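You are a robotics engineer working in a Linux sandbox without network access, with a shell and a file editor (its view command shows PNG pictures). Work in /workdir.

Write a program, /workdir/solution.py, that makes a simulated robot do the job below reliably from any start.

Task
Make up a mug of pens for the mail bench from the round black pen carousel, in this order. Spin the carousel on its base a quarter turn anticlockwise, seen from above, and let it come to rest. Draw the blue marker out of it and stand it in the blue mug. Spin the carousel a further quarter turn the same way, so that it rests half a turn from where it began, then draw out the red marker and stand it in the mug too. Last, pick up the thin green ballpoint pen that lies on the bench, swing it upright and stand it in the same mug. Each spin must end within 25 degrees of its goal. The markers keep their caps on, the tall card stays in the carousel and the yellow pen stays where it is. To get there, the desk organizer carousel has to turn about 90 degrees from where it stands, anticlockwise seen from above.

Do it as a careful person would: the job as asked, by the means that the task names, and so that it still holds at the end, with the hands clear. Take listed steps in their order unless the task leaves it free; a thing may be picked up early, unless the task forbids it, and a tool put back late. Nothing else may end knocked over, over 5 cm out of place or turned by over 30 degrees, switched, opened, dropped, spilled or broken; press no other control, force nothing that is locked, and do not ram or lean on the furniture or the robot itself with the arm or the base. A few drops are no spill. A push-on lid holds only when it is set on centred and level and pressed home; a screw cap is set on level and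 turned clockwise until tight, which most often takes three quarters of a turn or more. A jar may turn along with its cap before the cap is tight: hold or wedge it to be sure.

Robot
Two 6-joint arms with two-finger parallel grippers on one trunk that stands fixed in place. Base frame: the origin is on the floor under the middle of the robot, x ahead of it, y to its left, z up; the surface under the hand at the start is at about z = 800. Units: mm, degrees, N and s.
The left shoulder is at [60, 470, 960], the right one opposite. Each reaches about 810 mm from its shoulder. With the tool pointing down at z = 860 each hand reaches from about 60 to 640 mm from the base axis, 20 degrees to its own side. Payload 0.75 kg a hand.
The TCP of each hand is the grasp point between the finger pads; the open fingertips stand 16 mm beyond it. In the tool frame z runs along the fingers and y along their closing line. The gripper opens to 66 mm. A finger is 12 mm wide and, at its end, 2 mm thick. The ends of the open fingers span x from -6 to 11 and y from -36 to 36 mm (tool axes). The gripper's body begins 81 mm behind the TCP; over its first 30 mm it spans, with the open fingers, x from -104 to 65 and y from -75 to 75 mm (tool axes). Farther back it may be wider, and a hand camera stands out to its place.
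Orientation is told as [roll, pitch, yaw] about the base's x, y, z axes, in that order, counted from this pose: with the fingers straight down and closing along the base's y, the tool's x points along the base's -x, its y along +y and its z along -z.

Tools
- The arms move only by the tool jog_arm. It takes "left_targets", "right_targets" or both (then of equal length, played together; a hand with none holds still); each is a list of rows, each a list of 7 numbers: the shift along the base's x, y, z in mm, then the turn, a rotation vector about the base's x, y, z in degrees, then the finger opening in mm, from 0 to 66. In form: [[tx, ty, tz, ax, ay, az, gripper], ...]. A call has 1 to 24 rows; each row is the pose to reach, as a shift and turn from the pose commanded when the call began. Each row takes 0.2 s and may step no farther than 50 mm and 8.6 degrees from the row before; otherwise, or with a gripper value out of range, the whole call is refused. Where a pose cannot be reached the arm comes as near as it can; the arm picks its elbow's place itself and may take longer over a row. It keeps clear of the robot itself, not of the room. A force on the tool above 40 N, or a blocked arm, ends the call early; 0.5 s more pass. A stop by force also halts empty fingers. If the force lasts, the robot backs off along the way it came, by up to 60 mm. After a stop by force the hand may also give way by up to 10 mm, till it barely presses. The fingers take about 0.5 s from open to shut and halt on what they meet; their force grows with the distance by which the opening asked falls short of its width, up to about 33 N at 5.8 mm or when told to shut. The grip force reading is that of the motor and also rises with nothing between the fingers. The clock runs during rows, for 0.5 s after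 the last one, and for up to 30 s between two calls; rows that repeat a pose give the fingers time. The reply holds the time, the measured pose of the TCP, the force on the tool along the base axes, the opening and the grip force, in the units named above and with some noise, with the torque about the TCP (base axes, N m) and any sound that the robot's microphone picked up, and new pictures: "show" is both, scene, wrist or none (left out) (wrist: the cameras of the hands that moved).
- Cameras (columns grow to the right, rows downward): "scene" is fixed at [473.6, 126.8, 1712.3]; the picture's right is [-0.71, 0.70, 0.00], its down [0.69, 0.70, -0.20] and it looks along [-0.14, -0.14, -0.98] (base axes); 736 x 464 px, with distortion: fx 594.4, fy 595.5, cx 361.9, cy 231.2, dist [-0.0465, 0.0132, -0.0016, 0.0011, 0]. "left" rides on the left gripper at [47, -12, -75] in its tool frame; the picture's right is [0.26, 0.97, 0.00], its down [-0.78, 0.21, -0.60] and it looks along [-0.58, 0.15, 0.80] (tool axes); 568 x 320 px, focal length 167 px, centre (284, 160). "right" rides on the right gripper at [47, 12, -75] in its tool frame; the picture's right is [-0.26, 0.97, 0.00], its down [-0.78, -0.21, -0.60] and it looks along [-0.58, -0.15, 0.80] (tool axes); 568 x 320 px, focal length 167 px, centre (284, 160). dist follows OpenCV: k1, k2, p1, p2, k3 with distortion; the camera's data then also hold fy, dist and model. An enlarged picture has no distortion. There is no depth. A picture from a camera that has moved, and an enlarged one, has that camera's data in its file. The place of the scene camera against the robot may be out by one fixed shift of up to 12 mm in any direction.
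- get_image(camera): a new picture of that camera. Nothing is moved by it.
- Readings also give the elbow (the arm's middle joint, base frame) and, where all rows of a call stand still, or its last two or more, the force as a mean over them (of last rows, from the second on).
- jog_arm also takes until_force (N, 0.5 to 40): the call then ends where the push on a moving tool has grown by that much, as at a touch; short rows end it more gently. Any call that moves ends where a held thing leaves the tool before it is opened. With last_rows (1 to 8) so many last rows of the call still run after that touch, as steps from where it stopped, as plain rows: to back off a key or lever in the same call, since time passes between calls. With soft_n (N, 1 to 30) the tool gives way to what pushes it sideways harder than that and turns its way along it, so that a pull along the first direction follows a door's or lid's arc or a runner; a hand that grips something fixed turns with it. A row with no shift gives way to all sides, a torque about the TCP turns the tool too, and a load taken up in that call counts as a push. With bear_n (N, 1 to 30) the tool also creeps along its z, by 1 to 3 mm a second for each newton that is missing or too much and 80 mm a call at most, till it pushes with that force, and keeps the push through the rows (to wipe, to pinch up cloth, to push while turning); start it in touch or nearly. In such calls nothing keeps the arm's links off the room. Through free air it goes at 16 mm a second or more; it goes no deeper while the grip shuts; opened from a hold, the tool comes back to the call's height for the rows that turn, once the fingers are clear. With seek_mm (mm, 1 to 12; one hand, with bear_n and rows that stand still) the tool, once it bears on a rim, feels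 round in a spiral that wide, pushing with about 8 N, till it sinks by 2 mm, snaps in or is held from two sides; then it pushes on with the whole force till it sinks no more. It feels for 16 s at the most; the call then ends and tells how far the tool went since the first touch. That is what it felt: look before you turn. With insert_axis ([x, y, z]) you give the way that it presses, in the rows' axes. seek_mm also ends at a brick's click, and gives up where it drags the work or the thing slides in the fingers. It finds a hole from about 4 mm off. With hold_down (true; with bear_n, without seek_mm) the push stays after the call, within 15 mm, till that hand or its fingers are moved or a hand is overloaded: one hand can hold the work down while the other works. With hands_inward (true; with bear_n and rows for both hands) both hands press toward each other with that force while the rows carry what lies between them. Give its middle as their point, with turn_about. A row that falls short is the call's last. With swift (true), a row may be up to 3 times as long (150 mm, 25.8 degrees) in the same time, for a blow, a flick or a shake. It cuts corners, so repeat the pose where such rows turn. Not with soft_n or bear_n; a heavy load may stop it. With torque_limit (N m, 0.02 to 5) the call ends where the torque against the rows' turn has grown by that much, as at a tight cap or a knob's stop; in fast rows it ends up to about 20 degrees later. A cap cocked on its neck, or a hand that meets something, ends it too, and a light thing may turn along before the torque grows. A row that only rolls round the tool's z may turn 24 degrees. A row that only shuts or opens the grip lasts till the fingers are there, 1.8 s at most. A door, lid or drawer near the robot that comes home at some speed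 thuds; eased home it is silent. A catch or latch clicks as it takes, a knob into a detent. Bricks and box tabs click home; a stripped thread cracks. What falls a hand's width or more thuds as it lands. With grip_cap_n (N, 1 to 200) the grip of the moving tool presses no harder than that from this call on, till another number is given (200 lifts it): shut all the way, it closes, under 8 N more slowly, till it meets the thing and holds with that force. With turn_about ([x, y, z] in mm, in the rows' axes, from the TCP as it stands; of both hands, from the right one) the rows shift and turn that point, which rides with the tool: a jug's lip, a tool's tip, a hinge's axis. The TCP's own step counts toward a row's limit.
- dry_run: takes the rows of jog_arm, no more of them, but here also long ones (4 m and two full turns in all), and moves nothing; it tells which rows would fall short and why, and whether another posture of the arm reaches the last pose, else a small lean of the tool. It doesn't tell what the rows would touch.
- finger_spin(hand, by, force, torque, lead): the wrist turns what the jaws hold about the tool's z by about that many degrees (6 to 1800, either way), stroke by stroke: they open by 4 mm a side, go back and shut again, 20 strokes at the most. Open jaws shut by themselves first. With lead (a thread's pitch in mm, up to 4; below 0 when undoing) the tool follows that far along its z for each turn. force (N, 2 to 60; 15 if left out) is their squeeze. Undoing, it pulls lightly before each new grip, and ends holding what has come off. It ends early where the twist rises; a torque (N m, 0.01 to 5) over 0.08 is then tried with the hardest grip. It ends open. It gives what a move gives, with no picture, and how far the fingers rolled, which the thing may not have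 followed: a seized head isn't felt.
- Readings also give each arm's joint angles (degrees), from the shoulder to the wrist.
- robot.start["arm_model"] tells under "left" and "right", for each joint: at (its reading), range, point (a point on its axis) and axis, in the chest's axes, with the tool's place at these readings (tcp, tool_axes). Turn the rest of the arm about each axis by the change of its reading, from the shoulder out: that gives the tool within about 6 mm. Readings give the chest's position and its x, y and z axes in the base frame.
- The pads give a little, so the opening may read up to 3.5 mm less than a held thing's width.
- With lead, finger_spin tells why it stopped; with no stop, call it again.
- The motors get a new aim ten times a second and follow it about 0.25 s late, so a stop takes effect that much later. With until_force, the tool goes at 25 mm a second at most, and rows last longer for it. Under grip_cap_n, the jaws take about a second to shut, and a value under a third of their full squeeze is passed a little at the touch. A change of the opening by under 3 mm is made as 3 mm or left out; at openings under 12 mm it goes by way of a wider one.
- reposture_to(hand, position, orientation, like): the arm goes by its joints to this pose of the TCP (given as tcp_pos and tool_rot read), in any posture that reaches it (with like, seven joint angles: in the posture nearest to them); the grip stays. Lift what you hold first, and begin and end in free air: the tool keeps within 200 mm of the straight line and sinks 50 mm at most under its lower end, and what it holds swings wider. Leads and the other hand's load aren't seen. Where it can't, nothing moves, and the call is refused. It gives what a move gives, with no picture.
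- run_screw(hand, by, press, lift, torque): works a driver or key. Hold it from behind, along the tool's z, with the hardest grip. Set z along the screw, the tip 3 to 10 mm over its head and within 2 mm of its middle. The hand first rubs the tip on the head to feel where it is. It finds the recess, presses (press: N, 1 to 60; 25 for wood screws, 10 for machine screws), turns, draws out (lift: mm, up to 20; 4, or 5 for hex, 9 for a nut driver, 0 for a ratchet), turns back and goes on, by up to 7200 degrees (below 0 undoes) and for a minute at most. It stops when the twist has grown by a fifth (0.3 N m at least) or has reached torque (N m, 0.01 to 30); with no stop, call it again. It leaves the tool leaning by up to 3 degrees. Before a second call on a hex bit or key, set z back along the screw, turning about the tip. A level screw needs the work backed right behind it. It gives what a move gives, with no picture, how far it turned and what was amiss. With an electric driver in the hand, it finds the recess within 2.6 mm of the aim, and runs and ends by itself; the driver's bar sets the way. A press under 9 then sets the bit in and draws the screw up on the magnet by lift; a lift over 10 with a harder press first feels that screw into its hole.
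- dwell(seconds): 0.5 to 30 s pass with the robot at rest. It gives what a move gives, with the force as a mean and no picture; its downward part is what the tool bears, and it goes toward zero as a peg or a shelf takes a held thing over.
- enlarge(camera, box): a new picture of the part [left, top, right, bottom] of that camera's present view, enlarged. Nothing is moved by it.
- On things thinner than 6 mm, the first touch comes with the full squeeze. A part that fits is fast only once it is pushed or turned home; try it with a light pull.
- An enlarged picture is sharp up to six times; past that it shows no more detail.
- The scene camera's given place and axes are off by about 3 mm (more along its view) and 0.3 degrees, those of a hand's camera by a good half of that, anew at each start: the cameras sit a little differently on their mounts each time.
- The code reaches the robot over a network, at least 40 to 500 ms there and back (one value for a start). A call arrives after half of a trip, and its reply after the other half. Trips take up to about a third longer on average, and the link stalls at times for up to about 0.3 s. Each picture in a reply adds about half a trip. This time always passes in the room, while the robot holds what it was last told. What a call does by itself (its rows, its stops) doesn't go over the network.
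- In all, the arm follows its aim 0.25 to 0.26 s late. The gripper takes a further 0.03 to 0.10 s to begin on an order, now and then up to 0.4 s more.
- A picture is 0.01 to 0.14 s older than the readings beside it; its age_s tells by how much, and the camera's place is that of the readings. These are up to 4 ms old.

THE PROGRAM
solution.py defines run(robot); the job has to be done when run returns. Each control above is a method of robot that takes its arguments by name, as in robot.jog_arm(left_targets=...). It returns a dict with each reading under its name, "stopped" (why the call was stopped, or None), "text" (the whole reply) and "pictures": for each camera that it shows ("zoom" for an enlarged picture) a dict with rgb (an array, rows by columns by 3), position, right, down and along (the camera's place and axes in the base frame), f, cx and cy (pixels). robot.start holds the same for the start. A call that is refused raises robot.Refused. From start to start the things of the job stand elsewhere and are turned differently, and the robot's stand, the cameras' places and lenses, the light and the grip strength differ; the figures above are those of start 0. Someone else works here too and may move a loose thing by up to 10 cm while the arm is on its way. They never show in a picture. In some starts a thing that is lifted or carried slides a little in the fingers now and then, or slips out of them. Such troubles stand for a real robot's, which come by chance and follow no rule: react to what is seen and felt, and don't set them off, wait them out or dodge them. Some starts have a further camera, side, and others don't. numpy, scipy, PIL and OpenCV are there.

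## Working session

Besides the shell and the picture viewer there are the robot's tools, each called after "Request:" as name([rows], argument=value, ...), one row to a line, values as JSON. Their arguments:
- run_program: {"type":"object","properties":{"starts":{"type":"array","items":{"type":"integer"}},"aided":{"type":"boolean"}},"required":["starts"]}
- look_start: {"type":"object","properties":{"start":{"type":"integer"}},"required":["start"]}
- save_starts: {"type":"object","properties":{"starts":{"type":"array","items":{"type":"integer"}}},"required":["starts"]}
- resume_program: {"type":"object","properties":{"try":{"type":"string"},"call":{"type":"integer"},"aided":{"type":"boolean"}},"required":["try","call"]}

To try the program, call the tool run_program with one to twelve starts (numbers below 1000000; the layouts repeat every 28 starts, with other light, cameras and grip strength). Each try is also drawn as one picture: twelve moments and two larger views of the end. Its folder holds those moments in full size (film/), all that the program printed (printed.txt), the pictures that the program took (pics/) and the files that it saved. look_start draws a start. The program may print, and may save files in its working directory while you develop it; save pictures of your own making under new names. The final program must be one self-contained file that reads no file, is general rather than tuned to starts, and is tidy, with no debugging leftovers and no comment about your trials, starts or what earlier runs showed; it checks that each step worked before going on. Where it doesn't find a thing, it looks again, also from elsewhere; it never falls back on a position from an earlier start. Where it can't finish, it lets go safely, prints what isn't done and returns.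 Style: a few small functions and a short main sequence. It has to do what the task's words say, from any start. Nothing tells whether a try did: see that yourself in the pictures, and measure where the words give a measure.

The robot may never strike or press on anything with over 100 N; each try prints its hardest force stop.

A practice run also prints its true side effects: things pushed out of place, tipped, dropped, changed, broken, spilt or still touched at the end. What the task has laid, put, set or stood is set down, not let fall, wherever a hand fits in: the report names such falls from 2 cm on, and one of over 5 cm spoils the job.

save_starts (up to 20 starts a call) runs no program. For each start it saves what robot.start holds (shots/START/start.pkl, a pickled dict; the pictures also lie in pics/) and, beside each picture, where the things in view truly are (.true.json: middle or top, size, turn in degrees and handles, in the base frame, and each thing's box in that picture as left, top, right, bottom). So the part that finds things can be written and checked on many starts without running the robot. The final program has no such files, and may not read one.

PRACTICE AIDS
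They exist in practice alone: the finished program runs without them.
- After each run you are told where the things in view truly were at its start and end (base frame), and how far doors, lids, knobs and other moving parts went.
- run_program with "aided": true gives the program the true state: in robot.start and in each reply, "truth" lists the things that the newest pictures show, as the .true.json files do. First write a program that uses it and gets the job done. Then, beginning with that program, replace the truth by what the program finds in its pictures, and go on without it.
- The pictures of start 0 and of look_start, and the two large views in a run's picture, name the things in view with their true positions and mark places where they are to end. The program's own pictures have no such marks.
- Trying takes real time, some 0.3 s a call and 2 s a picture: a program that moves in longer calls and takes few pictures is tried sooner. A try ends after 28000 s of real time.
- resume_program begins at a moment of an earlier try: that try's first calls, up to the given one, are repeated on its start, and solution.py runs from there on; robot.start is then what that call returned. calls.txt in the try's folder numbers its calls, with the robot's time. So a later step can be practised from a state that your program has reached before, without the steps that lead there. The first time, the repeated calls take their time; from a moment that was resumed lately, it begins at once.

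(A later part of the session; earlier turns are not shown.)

View /workdir/runs/026_start783644/film.png

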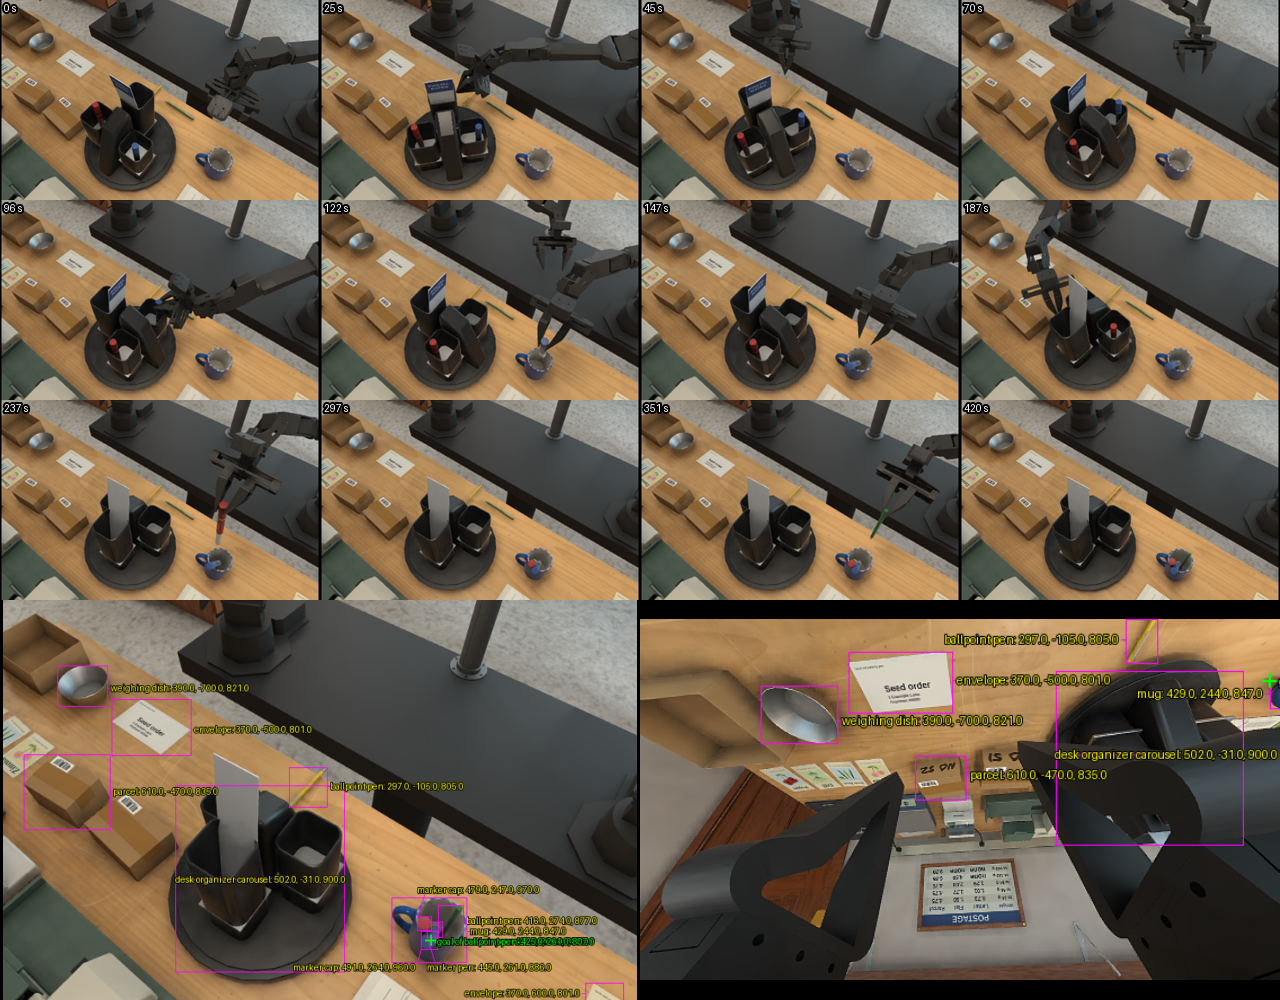

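Request:
run_program(starts=[125001,440453,45745,212252,251628,361314,876623,531717])

```text
start 125001: the program ran to its end; ended at 366 s after 249 calls; force stops 0; side effects: none; picture: runs/027_start125001/film.png
truly, at the start (base frame, mm): desk organizer carousel middle [558.0, -31.0, 900.0], turned to 0.0 degrees (shut 0.0, open 360.0); marker pen middle [590.0, 60.0, 914.0], turned -180.0 degrees; mug top [363.0, 228.0, 807.0], turned -160.0 degrees; ballpoint pen middle [272.0, 83.0, 805.0], turned 68.0 degrees; mug middle [346.0, 222.0, 847.0], turned -160.0 degrees; weighing dish middle [390.0, -700.0, 821.0], turned 90.0 degrees; marker cap middle [590.0, 60.0, 1001.0], turned -180.0 degrees; rate chart middle [499.0, -30.0, 999.0], turned 90.0 degrees; open mailing carton middle [390.0, -880.0, 835.0], turned -90.0 degrees; clipped report middle [590.0, 310.0, 801.0], turned -180.0 degrees; envelope middle [370.0, -500.0, 801.0], turned 90.0 degrees; desk organizer middle [530.0, -30.0, 810.0], turned 90.0 degrees; marker cap middle [560.0, -120.0, 1001.0], turned -180.0 degrees; seed packet middle [600.0, -660.0, 801.0], turned -90.0 degrees; seed packet middle [600.0, -750.0, 801.0], turned -94.0 degrees; ballpoint pen middle [297.0, -105.0, 805.0], turned -180.0 degrees
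truly, at the end (base frame, mm): desk organizer carousel middle [502.0, -29.0, 900.0], turned to 179.5 degrees (shut 0.0, open 360.0); marker pen middle [379.0, 214.0, 886.0], turned -32.0 degrees; mug top [362.0, 226.0, 807.0], turned -160.0 degrees; marker pen middle [384.0, 230.0, 888.0], turned 62.0 degrees; ballpoint pen middle [355.0, 199.0, 877.0], turned 179.0 degrees; envelope middle [370.0, -500.0, 801.0], turned 90.0 degrees; marker cap middle [424.0, 217.0, 964.0], turned 62.0 degrees; envelope middle [370.0, 600.0, 801.0], turned 90.0 degrees; marker cap middle [422.0, 199.0, 960.0], turned -32.0 degrees; mug middle [345.0, 220.0, 847.0], turned -160.0 degrees; ballpoint pen middle [297.0, -105.0, 805.0], turned -180.0 degrees; weighing dish middle [390.0, -700.0, 821.0], turned 90.0 degrees
truly, parts that move: desk organizer carousel turns from 0 (shut) to 360 (open) degrees: 0 at the start, 0 to 179.5 on the way, 179.5 at the end; mail bench right drawer slides from 0 (shut) to 357 (open) mm: 0 at the start, 0 to 0 on the way, 0 at the end; mail bench middle drawer slides from 0 (shut) to 357 (open) mm: 0 at the start, 0 to 0 on the way, 0 at the end; postage meter ink cover turns from 0 (shut) to 100 (open) degrees: -0 at the start, -0 to -0 on the way, -0 at the end; postage meter start key slides from 0 (shut) to 3 (open) mm: -0 at the start, -0 to -0 on the way, -0 at the end; postage meter zero key slides from 0 (shut) to 3 (open) mm: -0 at the start, -0 to -0 on the way, -0 at the end; postage meter clear key slides from 0 (shut) to 3 (open) mm: -0 at the start, -0 to -0 on the way, -0 at the end
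The carousel rests 90 degrees round from where it began.
The blue marker stands in the mug.
The carousel rests 181 degrees round from where it began.
The red marker stands in the mug.
The green pen stands in the mug.
The carousel rests 184 degrees round from where it began.
The job is done.

start 440453: the program ran to its end; ended at 472 s after 233 calls; force stops 0; side effects: none; picture: runs/027_start440453/film.png
truly, at the start (base frame, mm): desk organizer carousel middle [558.0, 19.0, 900.0], turned to 0.0 degrees (shut 0.0, open 360.0); marker pen middle [590.0, 110.0, 914.0], turned -180.0 degrees; mug top [435.0, 279.0, 807.0], turned -142.0 degrees; marker pen middle [560.0, -70.0, 914.0], turned -180.0 degrees; ballpoint pen middle [293.0, 195.0, 805.0], turned -85.0 degrees; rate chart middle [499.0, 20.0, 999.0], turned 90.0 degrees; ballpoint pen middle [297.0, -55.0, 805.0], turned -180.0 degrees; marker cap middle [560.0, -70.0, 1001.0], turned -180.0 degrees; mug middle [421.0, 268.0, 847.0], turned -142.0 degrees; marker cap middle [590.0, 110.0, 1001.0], turned -180.0 degrees; desk organizer middle [530.0, 20.0, 810.0], turned 90.0 degrees; parcel middle [600.0, -240.0, 830.0], turned -94.0 degrees; mail bench middle drawer middle [441.0, 50.0, 675.0], slid to 0.0 (shut 0.0, open 357.0)
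truly, at the end (base frame, mm): desk organizer carousel middle [502.0, 22.0, 900.0], turned to 178.7 degrees (shut 0.0, open 360.0); marker pen middle [457.0, 289.0, 891.0], turned -34.0 degrees; mug top [435.0, 279.0, 807.0], turned -142.0 degrees; marker pen middle [458.0, 271.0, 889.0], turned 76.0 degrees; ballpoint pen middle [436.0, 277.0, 873.0], turned 2.0 degrees; marker cap middle [488.0, 302.0, 972.0], turned -34.0 degrees; envelope middle [370.0, -450.0, 801.0], turned 90.0 degrees; marker cap middle [496.0, 283.0, 966.0], turned 76.0 degrees; envelope middle [370.0, 650.0, 801.0], turned 90.0 degrees; mug middle [421.0, 268.0, 847.0], turned -142.0 degrees; weighing dish middle [390.0, -650.0, 821.0], turned 90.0 degrees; parcel middle [610.0, -420.0, 835.0], turned -84.0 degrees
truly, parts that move: desk organizer carousel turns from 0 (shut) to 360 (open) degrees: 0 at the start, 0 to 178.7 on the way, 178.7 at the end; mail bench middle drawer slides from 0 (shut) to 357 (open) mm: 0 at the start, 0 to 0 on the way, 0 at the end; postage meter clear key slides from 0 (shut) to 3 (open) mm: -0 at the start, -0 to -0 on the way, -0 at the end; postage meter zero key slides from 0 (shut) to 3 (open) mm: -0 at the start, -0 to -0 on the way, -0 at the end; postage meter ink cover turns from 0 (shut) to 100 (open) degrees: -0 at the start, -0 to -0 on the way, -0 at the end
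The carousel rests 93 degrees round from where it began.
The blue marker stands in the mug.
The carousel rests 180 degrees round from where it began.
The red marker stands in the mug.
The green pen stands in the mug.
The carousel rests 180 degrees round from where it began.
The job is done.

start 45745: the program ran to its end; ended at 384 s after 254 calls; force stops 0; side effects: none; picture: runs/027_start45745/film.png
truly, at the start (base frame, mm): desk organizer carousel middle [558.0, -31.0, 900.0], turned to 0.0 degrees (shut 0.0, open 360.0); marker pen middle [590.0, 60.0, 914.0], turned -180.0 degrees; mug top [405.0, 208.0, 807.0], turned -179.0 degrees; marker pen middle [560.0, -120.0, 914.0], turned -180.0 degrees; ballpoint pen middle [291.0, 96.0, 805.0], turned 49.0 degrees; rate chart middle [499.0, -30.0, 999.0], turned 90.0 degrees; marker cap middle [560.0, -120.0, 1001.0], turned -180.0 degrees; mug middle [387.0, 208.0, 847.0], turned -179.0 degrees; ballpoint pen middle [297.0, -105.0, 805.0], turned -180.0 degrees; marker cap middle [590.0, 60.0, 1001.0], turned -180.0 degrees; desk organizer middle [530.0, -30.0, 810.0], turned 90.0 degrees; parcel middle [600.0, -290.0, 830.0], turned -94.0 degrees; clipped report middle [590.0, 310.0, 801.0], turned -180.0 degrees; envelope middle [370.0, -500.0, 801.0], turned 90.0 degrees; parcel middle [610.0, -470.0, 835.0], turned -84.0 degrees
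truly, at the end (base frame, mm): desk organizer carousel middle [502.0, -28.0, 900.0], turned to 177.9 degrees (shut 0.0, open 360.0); marker pen middle [425.0, 208.0, 886.0], turned -32.0 degrees; mug top [405.0, 208.0, 807.0], turned -179.0 degrees; marker pen middle [421.0, 191.0, 889.0], turned 53.0 degrees; ballpoint pen middle [423.0, 222.0, 874.0], turned 169.0 degrees; envelope middle [370.0, -500.0, 801.0], turned 90.0 degrees; envelope middle [370.0, 600.0, 801.0], turned 90.0 degrees; marker cap middle [470.0, 200.0, 961.0], turned -32.0 degrees; marker cap middle [461.0, 184.0, 966.0], turned 53.0 degrees; mug middle [387.0, 208.0, 847.0], turned -179.0 degrees; ballpoint pen middle [297.0, -105.0, 805.0], turned -180.0 degrees; weighing dish middle [390.0, -700.0, 821.0], turned 90.0 degrees
truly, parts that move: desk organizer carousel turns from 0 (shut) to 360 (open) degrees: 0 at the start, 0 to 177.9 on the way, 177.9 at the end; postage meter start key slides from 0 (shut) to 3 (open) mm: -0 at the start, -0 to -0 on the way, -0 at the end; postage meter ink cover turns from 0 (shut) to 100 (open) degrees: -0 at the start, -0 to -0 on the way, -0 at the end; postage meter zero key slides from 0 (shut) to 3 (open) mm: -0 at the start, -0 to -0 on the way, -0 at the end; mail bench middle drawer slides from 0 (shut) to 357 (open) mm: 0 at the start, 0 to 0 on the way, 0 at the end
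The carousel rests 88 degrees round from where it began.
The blue marker stands in the mug.
The carousel rests 183 degrees round from where it began.
The red marker stands in the mug.
The green pen stands in the mug.
The carousel rests 173 degrees round from where it began.
The job is done.

start 212252: the program ran to its end; ended at 404 s after 260 calls; force stops 0; side effects: none; picture: runs/027_start212252/film.png
truly, at the start (base frame, mm): desk organizer carousel middle [608.0, -31.0, 900.0], turned to 0.0 degrees (shut 0.0, open 360.0); marker pen middle [640.0, 60.0, 914.0], turned -180.0 degrees; mug top [467.0, 296.0, 807.0], turned -118.0 degrees; marker pen middle [610.0, -120.0, 914.0], turned -180.0 degrees; ballpoint pen middle [339.0, 75.0, 805.0], turned -129.0 degrees; rate chart middle [549.0, -30.0, 999.0], turned 90.0 degrees; ballpoint pen middle [347.0, -105.0, 805.0], turned -180.0 degrees; marker cap middle [610.0, -120.0, 1001.0], turned -180.0 degrees; mug middle [458.0, 280.0, 847.0], turned -118.0 degrees; marker cap middle [640.0, 60.0, 1001.0], turned -180.0 degrees; desk organizer middle [580.0, -30.0, 810.0], turned 90.0 degrees; mail bench middle drawer middle [491.0, 0.0, 675.0], slid to 0.0 (shut 0.0, open 357.0); parcel middle [650.0, -290.0, 830.0], turned -94.0 degrees; clipped report middle [640.0, 310.0, 801.0], turned -180.0 degrees
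truly, at the end (base frame, mm): desk organizer carousel middle [552.0, -28.0, 900.0], turned to 177.6 degrees (shut 0.0, open 360.0); marker pen middle [493.0, 298.0, 893.0], turned -16.0 degrees; marker pen middle [485.0, 282.0, 889.0], turned 54.0 degrees; ballpoint pen middle [473.0, 303.0, 875.0], turned -9.0 degrees; marker cap middle [521.0, 296.0, 975.0], turned -16.0 degrees; envelope middle [420.0, -500.0, 801.0], turned 90.0 degrees; marker cap middle [526.0, 278.0, 966.0], turned 54.0 degrees; envelope middle [420.0, 600.0, 801.0], turned 90.0 degrees; mug middle [458.0, 280.0, 847.0], turned -118.0 degrees; ballpoint pen middle [347.0, -105.0, 805.0], turned -180.0 degrees
truly, parts that move: desk organizer carousel turns from 0 (shut) to 360 (open) degrees: 0 at the start, 0 to 177.6 on the way, 177.6 at the end; mail bench middle drawer slides from 0 (shut) to 357 (open) mm: 0 at the start, 0 to 0 on the way, 0 at the end; postage meter start key slides from 0 (shut) to 3 (open) mm: -0 at the start, -0 to -0 on the way, -0 at the end; postage meter ink cover turns from 0 (shut) to 100 (open) degrees: -0 at the start, -0 to -0 on the way, -0 at the end; postage meter zero key slides from 0 (shut) to 3 (open) mm: -0 at the start, -0 to -0 on the way, -0 at the end; postage meter clear key slides from 0 (shut) to 3 (open) mm: -0 at the start, -0 to -0 on the way, -0 at the end; mail bench left drawer slides from 0 (shut) to 357 (open) mm: 0 at the start, 0 to 0 on the way, 0 at the end
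The carousel rests 89 degrees round from where it began.
The blue marker stands in the mug.
The carousel rests 176 degrees round from where it began.
The red marker stands in the mug.
The green pen stands in the mug.
The carousel rests 176 degrees round from where it began.
The job is done.

start 251628: the program ran to its end; ended at 373 s after 244 calls; force stops 0; side effects: none; picture: runs/027_start251628/film.png
truly, at the start (base frame, mm): desk organizer carousel middle [608.0, -31.0, 900.0], turned to 0.0 degrees (shut 0.0, open 360.0); marker pen middle [640.0, 60.0, 914.0], turned -180.0 degrees; mug top [470.0, 234.0, 807.0], turned 134.0 degrees; marker pen middle [610.0, -120.0, 914.0], turned -180.0 degrees; ballpoint pen middle [350.0, 174.0, 805.0], turned 105.0 degrees; weighing dish middle [440.0, -700.0, 821.0], turned 90.0 degrees; open mailing carton middle [440.0, -880.0, 835.0], turned -90.0 degrees; rate chart middle [549.0, -30.0, 999.0], turned 90.0 degrees; mug middle [458.0, 247.0, 847.0], turned 134.0 degrees; envelope middle [420.0, -500.0, 801.0], turned 90.0 degrees; ballpoint pen middle [347.0, -105.0, 805.0], turned -180.0 degrees; marker cap middle [640.0, 60.0, 1001.0], turned -180.0 degrees; seed packet middle [650.0, -660.0, 801.0], turned -90.0 degrees; seed packet middle [650.0, -750.0, 801.0], turned -94.0 degrees; marker cap middle [610.0, -120.0, 1001.0], turned -180.0 degrees; mail bench right drawer middle [492.0, -605.0, 675.0], slid to 0.0 (shut 0.0, open 357.0)
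truly, at the end (base frame, mm): desk organizer carousel middle [552.0, -29.0, 900.0], turned to 181.0 degrees (shut 0.0, open 360.0); marker pen middle [489.0, 226.0, 886.0], turned 5.0 degrees; mug top [470.0, 234.0, 807.0], turned 134.0 degrees; marker pen middle [491.0, 243.0, 889.0], turned 60.0 degrees; ballpoint pen middle [465.0, 209.0, 877.0], turned -73.0 degrees; envelope middle [420.0, -500.0, 801.0], turned 90.0 degrees; envelope middle [420.0, 600.0, 801.0], turned 90.0 degrees; marker cap middle [531.0, 236.0, 965.0], turned 60.0 degrees; marker cap middle [534.0, 217.0, 960.0], turned 5.0 degrees; mug middle [458.0, 247.0, 847.0], turned 134.0 degrees; ballpoint pen middle [347.0, -105.0, 805.0], turned -180.0 degrees
truly, parts that move: desk organizer carousel turns from 0 (shut) to 360 (open) degrees: 0 at the start, 0 to 181 on the way, 181 at the end; mail bench right drawer slides from 0 (shut) to 357 (open) mm: 0 at the start, 0 to 0 on the way, 0 at the end; mail bench middle drawer slides from 0 (shut) to 357 (open) mm: 0 at the start, 0 to 0 on the way, 0 at the end; postage meter zero key slides from 0 (shut) to 3 (open) mm: -0 at the start, -0 to -0 on the way, -0 at the end; postage meter clear key slides from 0 (shut) to 3 (open) mm: -0 at the start, -0 to -0 on the way, -0 at the end; postage meter ink cover turns from 0 (shut) to 100 (open) degrees: -0 at the start, -0 to -0 on the way, -0 at the end; postage meter start key slides from 0 (shut) to 3 (open) mm: -0 at the start, -0 to -0 on the way, -0 at the end
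The carousel rests 92 degrees round from where it began.
The blue marker stands in the mug.
The carousel rests 181 degrees round from where it began.
The red marker stands in the mug.
The green pen stands in the mug.
The carousel rests 177 degrees round from where it began.
The job is done.

start 361314: the program ran to its end; ended at 397 s after 265 calls; force stops 0; side effects: none; picture: runs/027_start361314/film.png
truly, at the start (base frame, mm): desk organizer carousel middle [608.0, -31.0, 900.0], turned to 0.0 degrees (shut 0.0, open 360.0); marker pen middle [640.0, 60.0, 914.0], turned 180.0 degrees; ballpoint pen middle [379.0, 166.0, 805.0], turned -177.0 degrees; weighing dish middle [440.0, -700.0, 821.0], turned 90.0 degrees; open mailing carton middle [440.0, -880.0, 835.0], turned -90.0 degrees; mug middle [463.0, 283.0, 847.0], turned -74.0 degrees; rate chart middle [549.0, -30.0, 999.0], turned 90.0 degrees; seed packet middle [650.0, -750.0, 801.0], turned -94.0 degrees; marker cap middle [640.0, 60.0, 1001.0], turned 180.0 degrees; seed packet middle [650.0, -840.0, 801.0], turned -86.0 degrees; seed packet middle [650.0, -660.0, 801.0], turned -90.0 degrees; envelope middle [420.0, -500.0, 801.0], turned 90.0 degrees; seed packet middle [650.0, -930.0, 801.0], turned -86.0 degrees; mail bench right drawer middle [491.0, -606.0, 675.0], slid to 0.0 (shut 0.0, open 357.0); ballpoint pen middle [347.0, -105.0, 805.0], turned -180.0 degrees; clipped report middle [640.0, 310.0, 801.0], turned -180.0 degrees
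truly, at the end (base frame, mm): desk organizer carousel middle [552.0, -28.0, 900.0], turned to 177.1 degrees (shut 0.0, open 360.0); marker pen middle [474.0, 307.0, 886.0], turned -27.0 degrees; mug top [454.0, 306.0, 807.0], turned -79.0 degrees; marker pen middle [470.0, 290.0, 888.0], turned 23.0 degrees; ballpoint pen middle [447.0, 332.0, 877.0], turned -94.0 degrees; marker cap middle [510.0, 281.0, 965.0], turned 23.0 degrees; marker cap middle [519.0, 297.0, 960.0], turned -27.0 degrees; envelope middle [420.0, -500.0, 801.0], turned 90.0 degrees; envelope middle [420.0, 600.0, 801.0], turned 90.0 degrees; mug middle [457.0, 289.0, 847.0], turned -79.0 degrees; ballpoint pen middle [347.0, -105.0, 805.0], turned -180.0 degrees
truly, parts that move: desk organizer carousel turns from 0 (shut) to 360 (open) degrees: 0 at the start, 0 to 177.6 on the way, 177.1 at the end; mail bench right drawer slides from 0 (shut) to 357 (open) mm: 0 at the start, 0 to 0 on the way, 0 at the end; postal scale tare key slides from 0 (shut) to 3 (open) mm: -0 at the start, -0 to -0 on the way, -0 at the end; mail bench middle drawer slides from 0 (shut) to 357 (open) mm: 0 at the start, 0 to 0 on the way, 0 at the end; postage meter zero key slides from 0 (shut) to 3 (open) mm: -0 at the start, -0 to -0 on the way, -0 at the end; postage meter start key slides from 0 (shut) to 3 (open) mm: -0 at the start, -0 to -0 on the way, -0 at the end; mail bench left drawer slides from 0 (shut) to 357 (open) mm: 0 at the start, 0 to 0 on the way, 0 at the end; postage meter ink cover turns from 0 (shut) to 100 (open) degrees: -0 at the start, -0 to -0 on the way, -0 at the end
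The carousel rests 93 degrees round from where it began.
The blue marker stands in the mug.
The carousel rests 178 degrees round from where it began.
The red marker stands in the mug.
The green pen stands in the mug.
The carousel rests 181 degrees round from where it began.
The job is done.

start 876623: the program ran to its end; ended at 454 s after 275 calls; force stops 0; side effects: none; picture: runs/027_start876623/film.png
truly, at the start (base frame, mm): desk organizer carousel middle [558.0, 19.0, 900.0], turned to 0.0 degrees (shut 0.0, open 360.0); marker pen middle [590.0, 110.0, 914.0], turned 180.0 degrees; mug top [439.0, 351.0, 807.0], turned 103.0 degrees; marker pen middle [560.0, -70.0, 914.0], turned 180.0 degrees; ballpoint pen middle [287.0, 181.0, 805.0], turned 75.0 degrees; rate chart middle [499.0, 20.0, 999.0], turned 90.0 degrees; marker cap middle [560.0, -70.0, 1001.0], turned 180.0 degrees; ballpoint pen middle [297.0, -55.0, 805.0], turned -180.0 degrees; marker cap middle [590.0, 110.0, 1001.0], turned 180.0 degrees; mug middle [435.0, 368.0, 847.0], turned 103.0 degrees; desk organizer middle [530.0, 20.0, 810.0], turned 90.0 degrees; parcel middle [600.0, -240.0, 830.0], turned -94.0 degrees; mail bench middle drawer middle [441.0, 50.0, 675.0], slid to 0.0 (shut 0.0, open 357.0); clipped report middle [590.0, 360.0, 801.0], turned -180.0 degrees; envelope middle [370.0, -450.0, 801.0], turned 90.0 degrees
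truly, at the end (base frame, mm): desk organizer carousel middle [502.0, 20.0, 900.0], turned to 182.5 degrees (shut 0.0, open 360.0); marker pen middle [459.0, 352.0, 886.0], turned -2.0 degrees; mug top [439.0, 351.0, 807.0], turned 103.0 degrees; marker pen middle [458.0, 335.0, 891.0], turned 89.0 degrees; ballpoint pen middle [448.0, 364.0, 870.0], turned -173.0 degrees; marker cap middle [494.0, 340.0, 970.0], turned 89.0 degrees; marker cap middle [505.0, 358.0, 960.0], turned -2.0 degrees; envelope middle [370.0, -450.0, 801.0], turned 90.0 degrees; mug middle [435.0, 368.0, 847.0], turned 103.0 degrees; envelope middle [370.0, 650.0, 801.0], turned 90.0 degrees; weighing dish middle [390.0, -650.0, 821.0], turned 90.0 degrees; parcel middle [610.0, -420.0, 835.0], turned -84.0 degrees
truly, parts that move: desk organizer carousel turns from 0 (shut) to 360 (open) degrees: 0 at the start, 0 to 182.5 on the way, 182.5 at the end; mail bench middle drawer slides from 0 (shut) to 357 (open) mm: 0 at the start, 0 to 0 on the way, 0 at the end; postage meter ink cover turns from 0 (shut) to 100 (open) degrees: -0 at the start, -0 to -0 on the way, -0 at the end; postage meter start key slides from 0 (shut) to 3 (open) mm: -0 at the start, -0 to -0 on the way, -0 at the end; mail bench left drawer slides from 0 (shut) to 357 (open) mm: 0 at the start, 0 to 0 on the way, 0 at the end
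The carousel rests 91 degrees round from where it began.
The blue marker stands in the mug.
The carousel rests 183 degrees round from where it began.
The red marker stands in the mug.
The green pen stands in the mug.
The carousel rests 183 degrees round from where it began.
The job is done.

start 531717: the program ran to its end; ended at 374 s after 255 calls; force stops 0; side effects: none; picture: runs/027_start531717/film.png
truly, at the start (base frame, mm): desk organizer carousel middle [608.0, 19.0, 900.0], turned to 0.0 degrees (shut 0.0, open 360.0); marker pen middle [640.0, 110.0, 914.0], turned 180.0 degrees; mug top [454.0, 294.0, 807.0], turned 72.0 degrees; marker pen middle [610.0, -70.0, 914.0], turned 180.0 degrees; ballpoint pen middle [338.0, 137.0, 805.0], turned -60.0 degrees; ballpoint pen middle [347.0, -55.0, 805.0], turned -180.0 degrees; rate chart middle [549.0, 20.0, 999.0], turned 90.0 degrees; marker cap middle [610.0, -70.0, 1001.0], turned 180.0 degrees; mug middle [460.0, 311.0, 847.0], turned 72.0 degrees; marker cap middle [640.0, 110.0, 1001.0], turned 180.0 degrees; desk organizer middle [580.0, 20.0, 810.0], turned 90.0 degrees
truly, at the end (base frame, mm): desk organizer carousel middle [552.0, 23.0, 900.0], turned to 175.2 degrees (shut 0.0, open 360.0); marker pen middle [475.0, 290.0, 887.0], turned 20.0 degrees; mug top [454.0, 294.0, 807.0], turned 72.0 degrees; marker pen middle [475.0, 309.0, 893.0], turned -24.0 degrees; ballpoint pen middle [436.0, 306.0, 877.0], turned 38.0 degrees; marker cap middle [502.0, 303.0, 976.0], turned -24.0 degrees; envelope middle [420.0, -450.0, 801.0], turned 90.0 degrees; marker cap middle [519.0, 298.0, 962.0], turned 20.0 degrees; mug middle [460.0, 311.0, 847.0], turned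 72.0 degrees; envelope middle [420.0, 650.0, 801.0], turned 90.0 degrees; weighing dish middle [440.0, -650.0, 821.0], turned 90.0 degrees
truly, parts that move: desk organizer carousel turns from 0 (shut) to 360 (open) degrees: 0 at the start, 0 to 175.2 on the way, 175.2 at the end; mail bench middle drawer slides from 0 (shut) to 357 (open) mm: 0 at the start, 0 to 0 on the way, 0 at the end; postage meter ink cover turns from 0 (shut) to 100 (open) degrees: -0 at the start, -0 to -0 on the way, -0 at the end; postage meter start key slides from 0 (shut) to 3 (open) mm: -0 at the start, -0 to -0 on the way, -0 at the end; mail bench left drawer slides from 0 (shut) to 357 (open) mm: 0 at the start, 0 to 0 on the way, 0 at the end
The carousel rests 89 degrees round from where it began.
The blue marker stands in the mug.
The carousel rests 175 degrees round from where it began.
The red marker stands in the mug.
The green pen stands in the mug.
The carousel rests 177 degrees round from where it began.
The job is done.
```

Request:
run_program(starts=[709955,795596,975203,672695,367774,5191,214369,70285])

```text
start 709955: the program ran to its end; ended at 364 s after 230 calls; force stops 0; side effects: none; picture: runs/028_start709955/film.png
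truly, at the start (base frame, mm): desk organizer carousel middle [558.0, -81.0, 900.0], turned to 0.0 degrees (shut 0.0, open 360.0); marker pen middle [590.0, 10.0, 914.0], turned 180.0 degrees; mug top [450.0, 130.0, 807.0], turned 90.0 degrees; marker pen middle [560.0, -170.0, 914.0], turned 180.0 degrees; ballpoint pen middle [331.0, 165.0, 805.0], turned 131.0 degrees; rate chart middle [499.0, -80.0, 999.0], turned 90.0 degrees; marker cap middle [560.0, -170.0, 1001.0], turned 180.0 degrees; ballpoint pen middle [297.0, -155.0, 805.0], turned -180.0 degrees; mug middle [450.0, 148.0, 847.0], turned 90.0 degrees; marker cap middle [590.0, 10.0, 1001.0], turned 180.0 degrees; desk organizer middle [530.0, -80.0, 810.0], turned 90.0 degrees; parcel middle [600.0, -340.0, 830.0], turned -94.0 degrees
truly, at the end (base frame, mm): desk organizer carousel middle [502.0, -80.0, 900.0], turned to 182.0 degrees (shut 0.0, open 360.0); marker pen middle [470.0, 136.0, 886.0], turned -16.0 degrees; mug top [450.0, 130.0, 807.0], turned 90.0 degrees; marker pen middle [470.0, 119.0, 889.0], turned 69.0 degrees; ballpoint pen middle [464.0, 152.0, 876.0], turned -10.0 degrees; envelope middle [370.0, 550.0, 801.0], turned 90.0 degrees; envelope middle [370.0, -550.0, 801.0], turned 90.0 degrees; ballpoint pen middle [297.0, -155.0, 805.0], turned -180.0 degrees; parcel middle [600.0, -340.0, 830.0], turned -94.0 degrees
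truly, parts that move: desk organizer carousel turns from 0 (shut) to 360 (open) degrees: 0 at the start, 0 to 182 on the way, 182 at the end; mail bench middle drawer slides from 0 (shut) to 357 (open) mm: 0 at the start, 0 to 0 on the way, 0 at the end; postage meter start key slides from 0 (shut) to 3 (open) mm: -0 at the start, -0 to -0 on the way, -0 at the end; postage meter ink cover turns from 0 (shut) to 100 (open) degrees: -0 at the start, -0 to -0 on the way, -0 at the end; mail bench left drawer slides from 0 (shut) to 357 (open) mm: 0 at the start, 0 to 0 on the way, 0 at the end
The carousel rests 86 degrees round from where it began.
The blue marker stands in the mug.
The carousel rests 182 degrees round from where it began.
The red marker stands in the mug.
The green pen stands in the mug.
The carousel rests 184 degrees round from where it began.
The job is done.

start 795596: the program ran to its end; ended at 357 s after 225 calls; force stops 0; side effects: none; picture: runs/028_start795596/film.png
truly, at the start (base frame, mm): desk organizer carousel middle [558.0, 19.0, 900.0], turned to 0.0 degrees (shut 0.0, open 360.0); marker pen middle [590.0, 110.0, 914.0], turned -180.0 degrees; mug top [401.0, 294.0, 807.0], turned 36.0 degrees; marker pen middle [560.0, -70.0, 914.0], turned -180.0 degrees; ballpoint pen middle [296.0, 138.0, 805.0], turned 87.0 degrees; rate chart middle [499.0, 20.0, 999.0], turned 90.0 degrees; ballpoint pen middle [297.0, -55.0, 805.0], turned -180.0 degrees; marker cap middle [560.0, -70.0, 1001.0], turned -180.0 degrees; mug middle [415.0, 305.0, 847.0], turned 36.0 degrees; marker cap middle [590.0, 110.0, 1001.0], turned -180.0 degrees; desk organizer middle [530.0, 20.0, 810.0], turned 90.0 degrees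; parcel middle [600.0, -240.0, 830.0], turned -94.0 degrees; clipped report middle [590.0, 360.0, 801.0], turned -180.0 degrees; envelope middle [370.0, -450.0, 801.0], turned 90.0 degrees; parcel middle [610.0, -420.0, 835.0], turned -84.0 degrees
truly, at the end (base frame, mm): desk organizer carousel middle [502.0, 18.0, 900.0], turned to 185.3 degrees (shut 0.0, open 360.0); marker pen middle [421.0, 303.0, 889.0], turned -29.0 degrees; mug top [401.0, 294.0, 807.0], turned 36.0 degrees; marker pen middle [424.0, 286.0, 890.0], turned 76.0 degrees; ballpoint pen middle [395.0, 296.0, 875.0], turned 167.0 degrees; marker cap middle [459.0, 318.0, 966.0], turned -29.0 degrees; marker cap middle [459.0, 300.0, 968.0], turned 76.0 degrees; envelope middle [370.0, -450.0, 801.0], turned 90.0 degrees; mug middle [415.0, 305.0, 847.0], turned 36.0 degrees; envelope middle [370.0, 650.0, 801.0], turned 90.0 degrees; weighing dish middle [390.0, -650.0, 821.0], turned 90.0 degrees; parcel middle [610.0, -420.0, 835.0], turned -84.0 degrees
truly, parts that move: desk organizer carousel turns from 0 (shut) to 360 (open) degrees: 0 at the start, 0 to 185.3 on the way, 185.3 at the end; postage meter ink cover turns from 0 (shut) to 100 (open) degrees: -0 at the start, -0 to -0 on the way, -0 at the end; postage meter start key slides from 0 (shut) to 3 (open) mm: -0 at the start, -0 to -0 on the way, -0 at the end; mail bench middle drawer slides from 0 (shut) to 357 (open) mm: 0 at the start, 0 to 0 on the way, 0 at the end; mail bench left drawer slides from 0 (shut) to 357 (open) mm: 0 at the start, 0 to 0 on the way, 0 at the end
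The carousel rests 87 degrees round from where it began.
The blue marker stands in the mug.
The carousel rests 190 degrees round from where it began.
The red marker stands in the mug.
The green pen stands in the mug.
The carousel rests 190 degrees round from where it began.
The job is done.

start 975203: the program ran to its end; ended at 417 s after 254 calls; force stops 0; side effects: none; picture: runs/028_start975203/film.png
truly, at the start (base frame, mm): desk organizer carousel middle [608.0, -31.0, 900.0], turned to 0.0 degrees (shut 0.0, open 360.0); marker pen middle [640.0, 60.0, 914.0], turned -180.0 degrees; marker pen middle [610.0, -120.0, 914.0], turned -180.0 degrees; ballpoint pen middle [311.0, 54.0, 805.0], turned -82.0 degrees; mug middle [438.0, 255.0, 847.0], turned -98.0 degrees; rate chart middle [549.0, -30.0, 999.0], turned 90.0 degrees; ballpoint pen middle [347.0, -105.0, 805.0], turned -180.0 degrees; marker cap middle [640.0, 60.0, 1001.0], turned -180.0 degrees; marker cap middle [610.0, -120.0, 1001.0], turned -180.0 degrees; desk organizer middle [580.0, -30.0, 810.0], turned 90.0 degrees; mail bench middle drawer middle [491.0, 0.0, 675.0], slid to 0.0 (shut 0.0, open 357.0); clipped report middle [640.0, 310.0, 801.0], turned -180.0 degrees
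truly, at the end (base frame, mm): desk organizer carousel middle [552.0, -27.0, 900.0], turned to 175.1 degrees (shut 0.0, open 360.0); marker pen middle [464.0, 280.0, 891.0], turned -19.0 degrees; mug top [441.0, 273.0, 807.0], turned -98.0 degrees; marker pen middle [463.0, 263.0, 890.0], turned 51.0 degrees; ballpoint pen middle [441.0, 268.0, 873.0], turned 164.0 degrees; marker cap middle [498.0, 291.0, 970.0], turned -19.0 degrees; marker cap middle [500.0, 273.0, 968.0], turned 51.0 degrees; envelope middle [420.0, -500.0, 801.0], turned 90.0 degrees; envelope middle [420.0, 600.0, 801.0], turned 90.0 degrees; mug middle [438.0, 255.0, 847.0], turned -98.0 degrees; ballpoint pen middle [347.0, -105.0, 805.0], turned -180.0 degrees
truly, parts that move: desk organizer carousel turns from 0 (shut) to 360 (open) degrees: 0 at the start, 0 to 175.1 on the way, 175.1 at the end; mail bench middle drawer slides from 0 (shut) to 357 (open) mm: 0 at the start, 0 to 0 on the way, 0 at the end; postage meter zero key slides from 0 (shut) to 3 (open) mm: -0 at the start, -0 to -0 on the way, -0 at the end; postage meter start key slides from 0 (shut) to 3 (open) mm: -0 at the start, -0 to -0 on the way, -0 at the end; mail bench left drawer slides from 0 (shut) to 357 (open) mm: 0 at the start, 0 to 0 on the way, 0 at the end; postage meter ink cover turns from 0 (shut) to 100 (open) degrees: -0 at the start, -0 to -0 on the way, -0 at the end; postage meter clear key slides from 0 (shut) to 3 (open) mm: -0 at the start, -0 to -0 on the way, -0 at the end
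The carousel rests 93 degrees round from where it began.
The blue marker stands in the mug.
The carousel rests 173 degrees round from where it began.
The red marker stands in the mug.
The green pen stands in the mug.
The carousel rests 172 degrees round from where it began.
The job is done.

start 672695: the program ran to its end; ended at 454 s after 240 calls; force stops 0; side effects: none; picture: runs/028_start672695/film.png
truly, at the start (base frame, mm): desk organizer carousel middle [558.0, -31.0, 900.0], turned to 0.0 degrees (shut 0.0, open 360.0); marker pen middle [590.0, 60.0, 914.0], turned 180.0 degrees; mug top [431.0, 235.0, 807.0], turned -1.0 degrees; marker pen middle [560.0, -120.0, 914.0], turned 180.0 degrees; ballpoint pen middle [363.0, 236.0, 805.0], turned 93.0 degrees; rate chart middle [499.0, -30.0, 999.0], turned 90.0 degrees; marker cap middle [560.0, -120.0, 1001.0], turned 180.0 degrees; ballpoint pen middle [297.0, -105.0, 805.0], turned -180.0 degrees; mug middle [449.0, 235.0, 847.0], turned -1.0 degrees; desk organizer middle [530.0, -30.0, 810.0], turned 90.0 degrees; marker cap middle [590.0, 60.0, 1001.0], turned 180.0 degrees; parcel middle [600.0, -290.0, 830.0], turned -94.0 degrees; clipped report middle [590.0, 310.0, 801.0], turned -180.0 degrees; envelope middle [370.0, -500.0, 801.0], turned 90.0 degrees
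truly, at the end (base frame, mm): desk organizer carousel middle [502.0, -29.0, 900.0], turned to 180.1 degrees (shut 0.0, open 360.0); marker pen middle [454.0, 241.0, 890.0], turned -72.0 degrees; mug top [431.0, 235.0, 807.0], turned -1.0 degrees; marker pen middle [451.0, 223.0, 889.0], turned 62.0 degrees; ballpoint pen middle [430.0, 233.0, 873.0], turned -8.0 degrees; envelope middle [370.0, -500.0, 801.0], turned 90.0 degrees; marker cap middle [490.0, 245.0, 970.0], turned -72.0 degrees; envelope middle [370.0, 600.0, 801.0], turned 90.0 degrees; marker cap middle [492.0, 227.0, 966.0], turned 62.0 degrees; mug middle [449.0, 235.0, 847.0], turned -1.0 degrees; ballpoint pen middle [297.0, -105.0, 805.0], turned -180.0 degrees; weighing dish middle [390.0, -700.0, 821.0], turned 90.0 degrees; parcel middle [610.0, -470.0, 835.0], turned -84.0 degrees
truly, parts that move: desk organizer carousel turns from 0 (shut) to 360 (open) degrees: 0 at the start, 0 to 180.1 on the way, 180.1 at the end; postage meter clear key slides from 0 (shut) to 3 (open) mm: -0 at the start, -0 to -0 on the way, -0 at the end; postage meter zero key slides from 0 (shut) to 3 (open) mm: -0 at the start, -0 to -0 on the way, -0 at the end; postage meter ink cover turns from 0 (shut) to 100 (open) degrees: -0 at the start, -0 to -0 on the way, -0 at the end; postage meter start key slides from 0 (shut) to 3 (open) mm: -0 at the start, -0 to -0 on the way, -0 at the end; mail bench left drawer slides from 0 (shut) to 357 (open) mm: 0 at the start, 0 to 0 on the way, 0 at the end
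The carousel rests 91 degrees round from where it began.
The blue marker stands in the mug.
The carousel rests 181 degrees round from where it began.
The red marker stands in the mug.
The green pen stands in the mug.
The carousel rests 181 degrees round from where it began.
The job is done.

start 367774: the program ran to its end; ended at 358 s after 228 calls; force stops 0; side effects: none; picture: runs/028_start367774/film.png
truly, at the start (base frame, mm): desk organizer carousel middle [558.0, -31.0, 900.0], turned to 0.0 degrees (shut 0.0, open 360.0); marker pen middle [590.0, 60.0, 914.0], turned 180.0 degrees; mug top [377.0, 247.0, 807.0], turned 143.0 degrees; ballpoint pen middle [320.0, 101.0, 805.0], turned -81.0 degrees; rate chart middle [499.0, -30.0, 999.0], turned 90.0 degrees; mug middle [363.0, 258.0, 847.0], turned 143.0 degrees; marker cap middle [560.0, -120.0, 1001.0], turned 180.0 degrees; ballpoint pen middle [297.0, -105.0, 805.0], turned -180.0 degrees; marker cap middle [590.0, 60.0, 1001.0], turned 180.0 degrees; desk organizer middle [530.0, -30.0, 810.0], turned 90.0 degrees; clipped report middle [590.0, 310.0, 801.0], turned -180.0 degrees; mail bench middle drawer middle [441.0, 0.0, 675.0], slid to 0.0 (shut 0.0, open 357.0); parcel middle [600.0, -290.0, 830.0], turned -94.0 degrees
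truly, at the end (base frame, mm): desk organizer carousel middle [502.0, -28.0, 900.0], turned to 176.5 degrees (shut 0.0, open 360.0); marker pen middle [394.0, 256.0, 887.0], turned -36.0 degrees; marker pen middle [401.0, 238.0, 891.0], turned 58.0 degrees; ballpoint pen middle [357.0, 230.0, 877.0], turned 160.0 degrees; marker cap middle [438.0, 267.0, 961.0], turned -36.0 degrees; marker cap middle [432.0, 252.0, 972.0], turned 58.0 degrees; envelope middle [370.0, -500.0, 801.0], turned 90.0 degrees; envelope middle [370.0, 600.0, 801.0], turned 90.0 degrees; mug middle [362.0, 257.0, 847.0], turned 142.0 degrees; ballpoint pen middle [297.0, -105.0, 805.0], turned -180.0 degrees; weighing dish middle [390.0, -700.0, 821.0], turned 90.0 degrees
truly, parts that move: desk organizer carousel turns from 0 (shut) to 360 (open) degrees: 0 at the start, 0 to 176.5 on the way, 176.5 at the end; mail bench middle drawer slides from 0 (shut) to 357 (open) mm: 0 at the start, 0 to 0 on the way, 0 at the end; postage meter zero key slides from 0 (shut) to 3 (open) mm: -0 at the start, -0 to -0 on the way, -0 at the end; postage meter ink cover turns from 0 (shut) to 100 (open) degrees: -0 at the start, -0 to -0 on the way, -0 at the end; postage meter start key slides from 0 (shut) to 3 (open) mm: -0 at the start, -0 to -0 on the way, -0 at the end
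The carousel rests 85 degrees round from where it began.
The blue marker stands in the mug.
The carousel rests 180 degrees round from where it began.
The red marker stands in the mug.
The green pen stands in the mug.
The carousel rests 171 degrees round from where it began.
The job is done.

start 5191: the program ran to its end; ended at 422 s after 238 calls; force stops 0; side effects: none; picture: runs/028_start5191/film.png
truly, at the start (base frame, mm): desk organizer carousel middle [608.0, -31.0, 900.0], turned to 0.0 degrees (shut 0.0, open 360.0); marker pen middle [640.0, 60.0, 914.0], turned 180.0 degrees; mug top [410.0, 223.0, 807.0], turned 111.0 degrees; marker pen middle [610.0, -120.0, 914.0], turned 180.0 degrees; ballpoint pen middle [342.0, 49.0, 805.0], turned 85.0 degrees; ballpoint pen middle [347.0, -105.0, 805.0], turned -180.0 degrees; rate chart middle [549.0, -30.0, 999.0], turned 90.0 degrees; marker cap middle [610.0, -120.0, 1001.0], turned 180.0 degrees; mug middle [403.0, 240.0, 847.0], turned 111.0 degrees; desk organizer middle [580.0, -30.0, 810.0], turned 90.0 degrees; marker cap middle [640.0, 60.0, 1001.0], turned 180.0 degrees; mail bench middle drawer middle [491.0, 0.0, 675.0], slid to 0.0 (shut 0.0, open 357.0); parcel middle [650.0, -290.0, 830.0], turned -94.0 degrees
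truly, at the end (base frame, mm): desk organizer carousel middle [552.0, -29.0, 900.0], turned to 179.5 degrees (shut 0.0, open 360.0); marker pen middle [429.0, 231.0, 887.0], turned 9.0 degrees; mug top [410.0, 223.0, 807.0], turned 112.0 degrees; marker pen middle [435.0, 214.0, 894.0], turned -2.0 degrees; ballpoint pen middle [398.0, 199.0, 877.0], turned -83.0 degrees; marker cap middle [461.0, 212.0, 977.0], turned -2.0 degrees; marker cap middle [474.0, 232.0, 962.0], turned 9.0 degrees; envelope middle [420.0, -500.0, 801.0], turned 90.0 degrees; envelope middle [420.0, 600.0, 801.0], turned 90.0 degrees; mug middle [403.0, 240.0, 847.0], turned 112.0 degrees; ballpoint pen middle [347.0, -105.0, 805.0], turned -180.0 degrees
truly, parts that move: desk organizer carousel turns from 0 (shut) to 360 (open) degrees: 0 at the start, 0 to 179.5 on the way, 179.5 at the end; mail bench middle drawer slides from 0 (shut) to 357 (open) mm: 0 at the start, 0 to 0 on the way, 0 at the end; postage meter zero key slides from 0 (shut) to 3 (open) mm: -0 at the start, -0 to -0 on the way, -0 at the end; postage meter ink cover turns from 0 (shut) to 100 (open) degrees: -0 at the start, -0 to -0 on the way, -0 at the end; postage meter start key slides from 0 (shut) to 3 (open) mm: -0 at the start, -0 to -0 on the way, -0 at the end
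The carousel rests 82 degrees round from where it began.
The blue marker stands in the mug.
The carousel rests 180 degrees round from where it began.
The red marker stands in the mug.
The green pen stands in the mug.
The carousel rests 179 degrees round from where it began.
The job is done.

start 214369: the program ran to its end; ended at 407 s after 234 calls; force stops 0; side effects: none; picture: runs/028_start214369/film.png
truly, at the start (base frame, mm): desk organizer carousel middle [608.0, -31.0, 900.0], turned to 0.0 degrees (shut 0.0, open 360.0); marker pen middle [640.0, 60.0, 914.0], turned 180.0 degrees; mug top [484.0, 239.0, 807.0], turned -108.0 degrees; marker pen middle [610.0, -120.0, 914.0], turned 180.0 degrees; ballpoint pen middle [334.0, 5.0, 805.0], turned -78.0 degrees; ballpoint pen middle [347.0, -105.0, 805.0], turned -180.0 degrees; rate chart middle [549.0, -30.0, 999.0], turned 90.0 degrees; mug middle [479.0, 222.0, 847.0], turned -108.0 degrees; marker cap middle [610.0, -120.0, 1001.0], turned 180.0 degrees; marker cap middle [640.0, 60.0, 1001.0], turned 180.0 degrees; desk organizer middle [580.0, -30.0, 810.0], turned 90.0 degrees; mail bench middle drawer middle [491.0, 0.0, 675.0], slid to 0.0 (shut 0.0, open 357.0); parcel middle [650.0, -290.0, 830.0], turned -94.0 degrees; clipped report middle [640.0, 310.0, 801.0], turned -180.0 degrees; envelope middle [420.0, -500.0, 801.0], turned 90.0 degrees
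truly, at the end (base frame, mm): desk organizer carousel middle [552.0, -28.0, 900.0], turned to 176.6 degrees (shut 0.0, open 360.0); marker pen middle [507.0, 248.0, 891.0], turned -55.0 degrees; mug top [484.0, 239.0, 807.0], turned -108.0 degrees; marker pen middle [506.0, 231.0, 889.0], turned 16.0 degrees; ballpoint pen middle [485.0, 238.0, 873.0], turned 174.0 degrees; envelope middle [420.0, -500.0, 801.0], turned 90.0 degrees; envelope middle [420.0, 600.0, 801.0], turned 90.0 degrees; marker cap middle [539.0, 260.0, 972.0], turned -55.0 degrees; marker cap middle [545.0, 241.0, 966.0], turned 16.0 degrees; ballpoint pen middle [347.0, -105.0, 805.0], turned -180.0 degrees; mug middle [479.0, 222.0, 847.0], turned -108.0 degrees
truly, parts that move: desk organizer carousel turns from 0 (shut) to 360 (open) degrees: 0 at the start, 0 to 176.6 on the way, 176.6 at the end; mail bench middle drawer slides from 0 (shut) to 357 (open) mm: 0 at the start, 0 to 0 on the way, 0 at the end; postage meter clear key slides from 0 (shut) to 3 (open) mm: -0 at the start, -0 to -0 on the way, -0 at the end; postage meter ink cover turns from 0 (shut) to 100 (open) degrees: -0 at the start, -0 to -0 on the way, -0 at the end; postage meter start key slides from 0 (shut) to 3 (open) mm: -0 at the start, -0 to -0 on the way, -0 at the end; postage meter zero key slides from 0 (shut) to 3 (open) mm: -0 at the start, -0 to -0 on the way, -0 at the end
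The carousel rests 87 degrees round from where it began.
The blue marker stands in the mug.
The carousel rests 179 degrees round from where it began.
The red marker stands in the mug.
The green pen stands in the mug.
The carousel rests 181 degrees round from where it began.
The job is done.

start 70285: the program ran to its end; ended at 407 s after 251 calls; force stops 0; side effects: none; picture: runs/028_start70285/film.png
truly, at the start (base frame, mm): desk organizer carousel middle [608.0, -31.0, 900.0], turned to 0.0 degrees (shut 0.0, open 360.0); marker pen middle [640.0, 60.0, 914.0], turned 180.0 degrees; mug top [444.0, 282.0, 807.0], turned -180.0 degrees; marker pen middle [610.0, -120.0, 914.0], turned 180.0 degrees; ballpoint pen middle [349.0, 152.0, 805.0], turned 62.0 degrees; ballpoint pen middle [347.0, -105.0, 805.0], turned -180.0 degrees; rate chart middle [549.0, -30.0, 999.0], turned 90.0 degrees; marker cap middle [610.0, -120.0, 1001.0], turned 180.0 degrees; desk organizer middle [580.0, -30.0, 810.0], turned 90.0 degrees; mug middle [426.0, 282.0, 847.0], turned -180.0 degrees; marker cap middle [640.0, 60.0, 1001.0], turned 180.0 degrees; mail bench middle drawer middle [491.0, 0.0, 675.0], slid to 0.0 (shut 0.0, open 357.0); parcel middle [650.0, -290.0, 830.0], turned -94.0 degrees
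truly, at the end (base frame, mm): desk organizer carousel middle [552.0, -27.0, 900.0], turned to 175.2 degrees (shut 0.0, open 360.0); marker pen middle [464.0, 277.0, 887.0], turned -42.0 degrees; mug top [444.0, 282.0, 807.0], turned -180.0 degrees; marker pen middle [462.0, 294.0, 888.0], turned 44.0 degrees; ballpoint pen middle [442.0, 254.0, 877.0], turned -89.0 degrees; marker cap middle [505.0, 300.0, 963.0], turned 44.0 degrees; envelope middle [420.0, -500.0, 801.0], turned 90.0 degrees; marker cap middle [509.0, 282.0, 962.0], turned -42.0 degrees; envelope middle [420.0, 600.0, 801.0], turned 90.0 degrees; mug middle [426.0, 282.0, 847.0], turned -180.0 degrees; ballpoint pen middle [347.0, -105.0, 805.0], turned -180.0 degrees
truly, parts that move: desk organizer carousel turns from 0 (shut) to 360 (open) degrees: 0 at the start, 0 to 175.2 on the way, 175.2 at the end; mail bench middle drawer slides from 0 (shut) to 357 (open) mm: 0 at the start, 0 to 0 on the way, 0 at the end; postage meter start key slides from 0 (shut) to 3 (open) mm: -0 at the start, -0 to -0 on the way, -0 at the end; postage meter ink cover turns from 0 (shut) to 100 (open) degrees: -0 at the start, -0 to -0 on the way, -0 at the end; postage meter zero key slides from 0 (shut) to 3 (open) mm: -0 at the start, -0 to -0 on the way, -0 at the end; mail bench left drawer slides from 0 (shut) to 357 (open) mm: 0 at the start, 0 to 0 on the way, 0 at the end
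The carousel rests 87 degrees round from where it began.
The blue marker stands in the mug.
The carousel rests 177 degrees round from where it began.
The red marker stands in the mug.
The green pen stands in the mug.
The carousel rests 177 degrees round from where it began.
The job is done.
```

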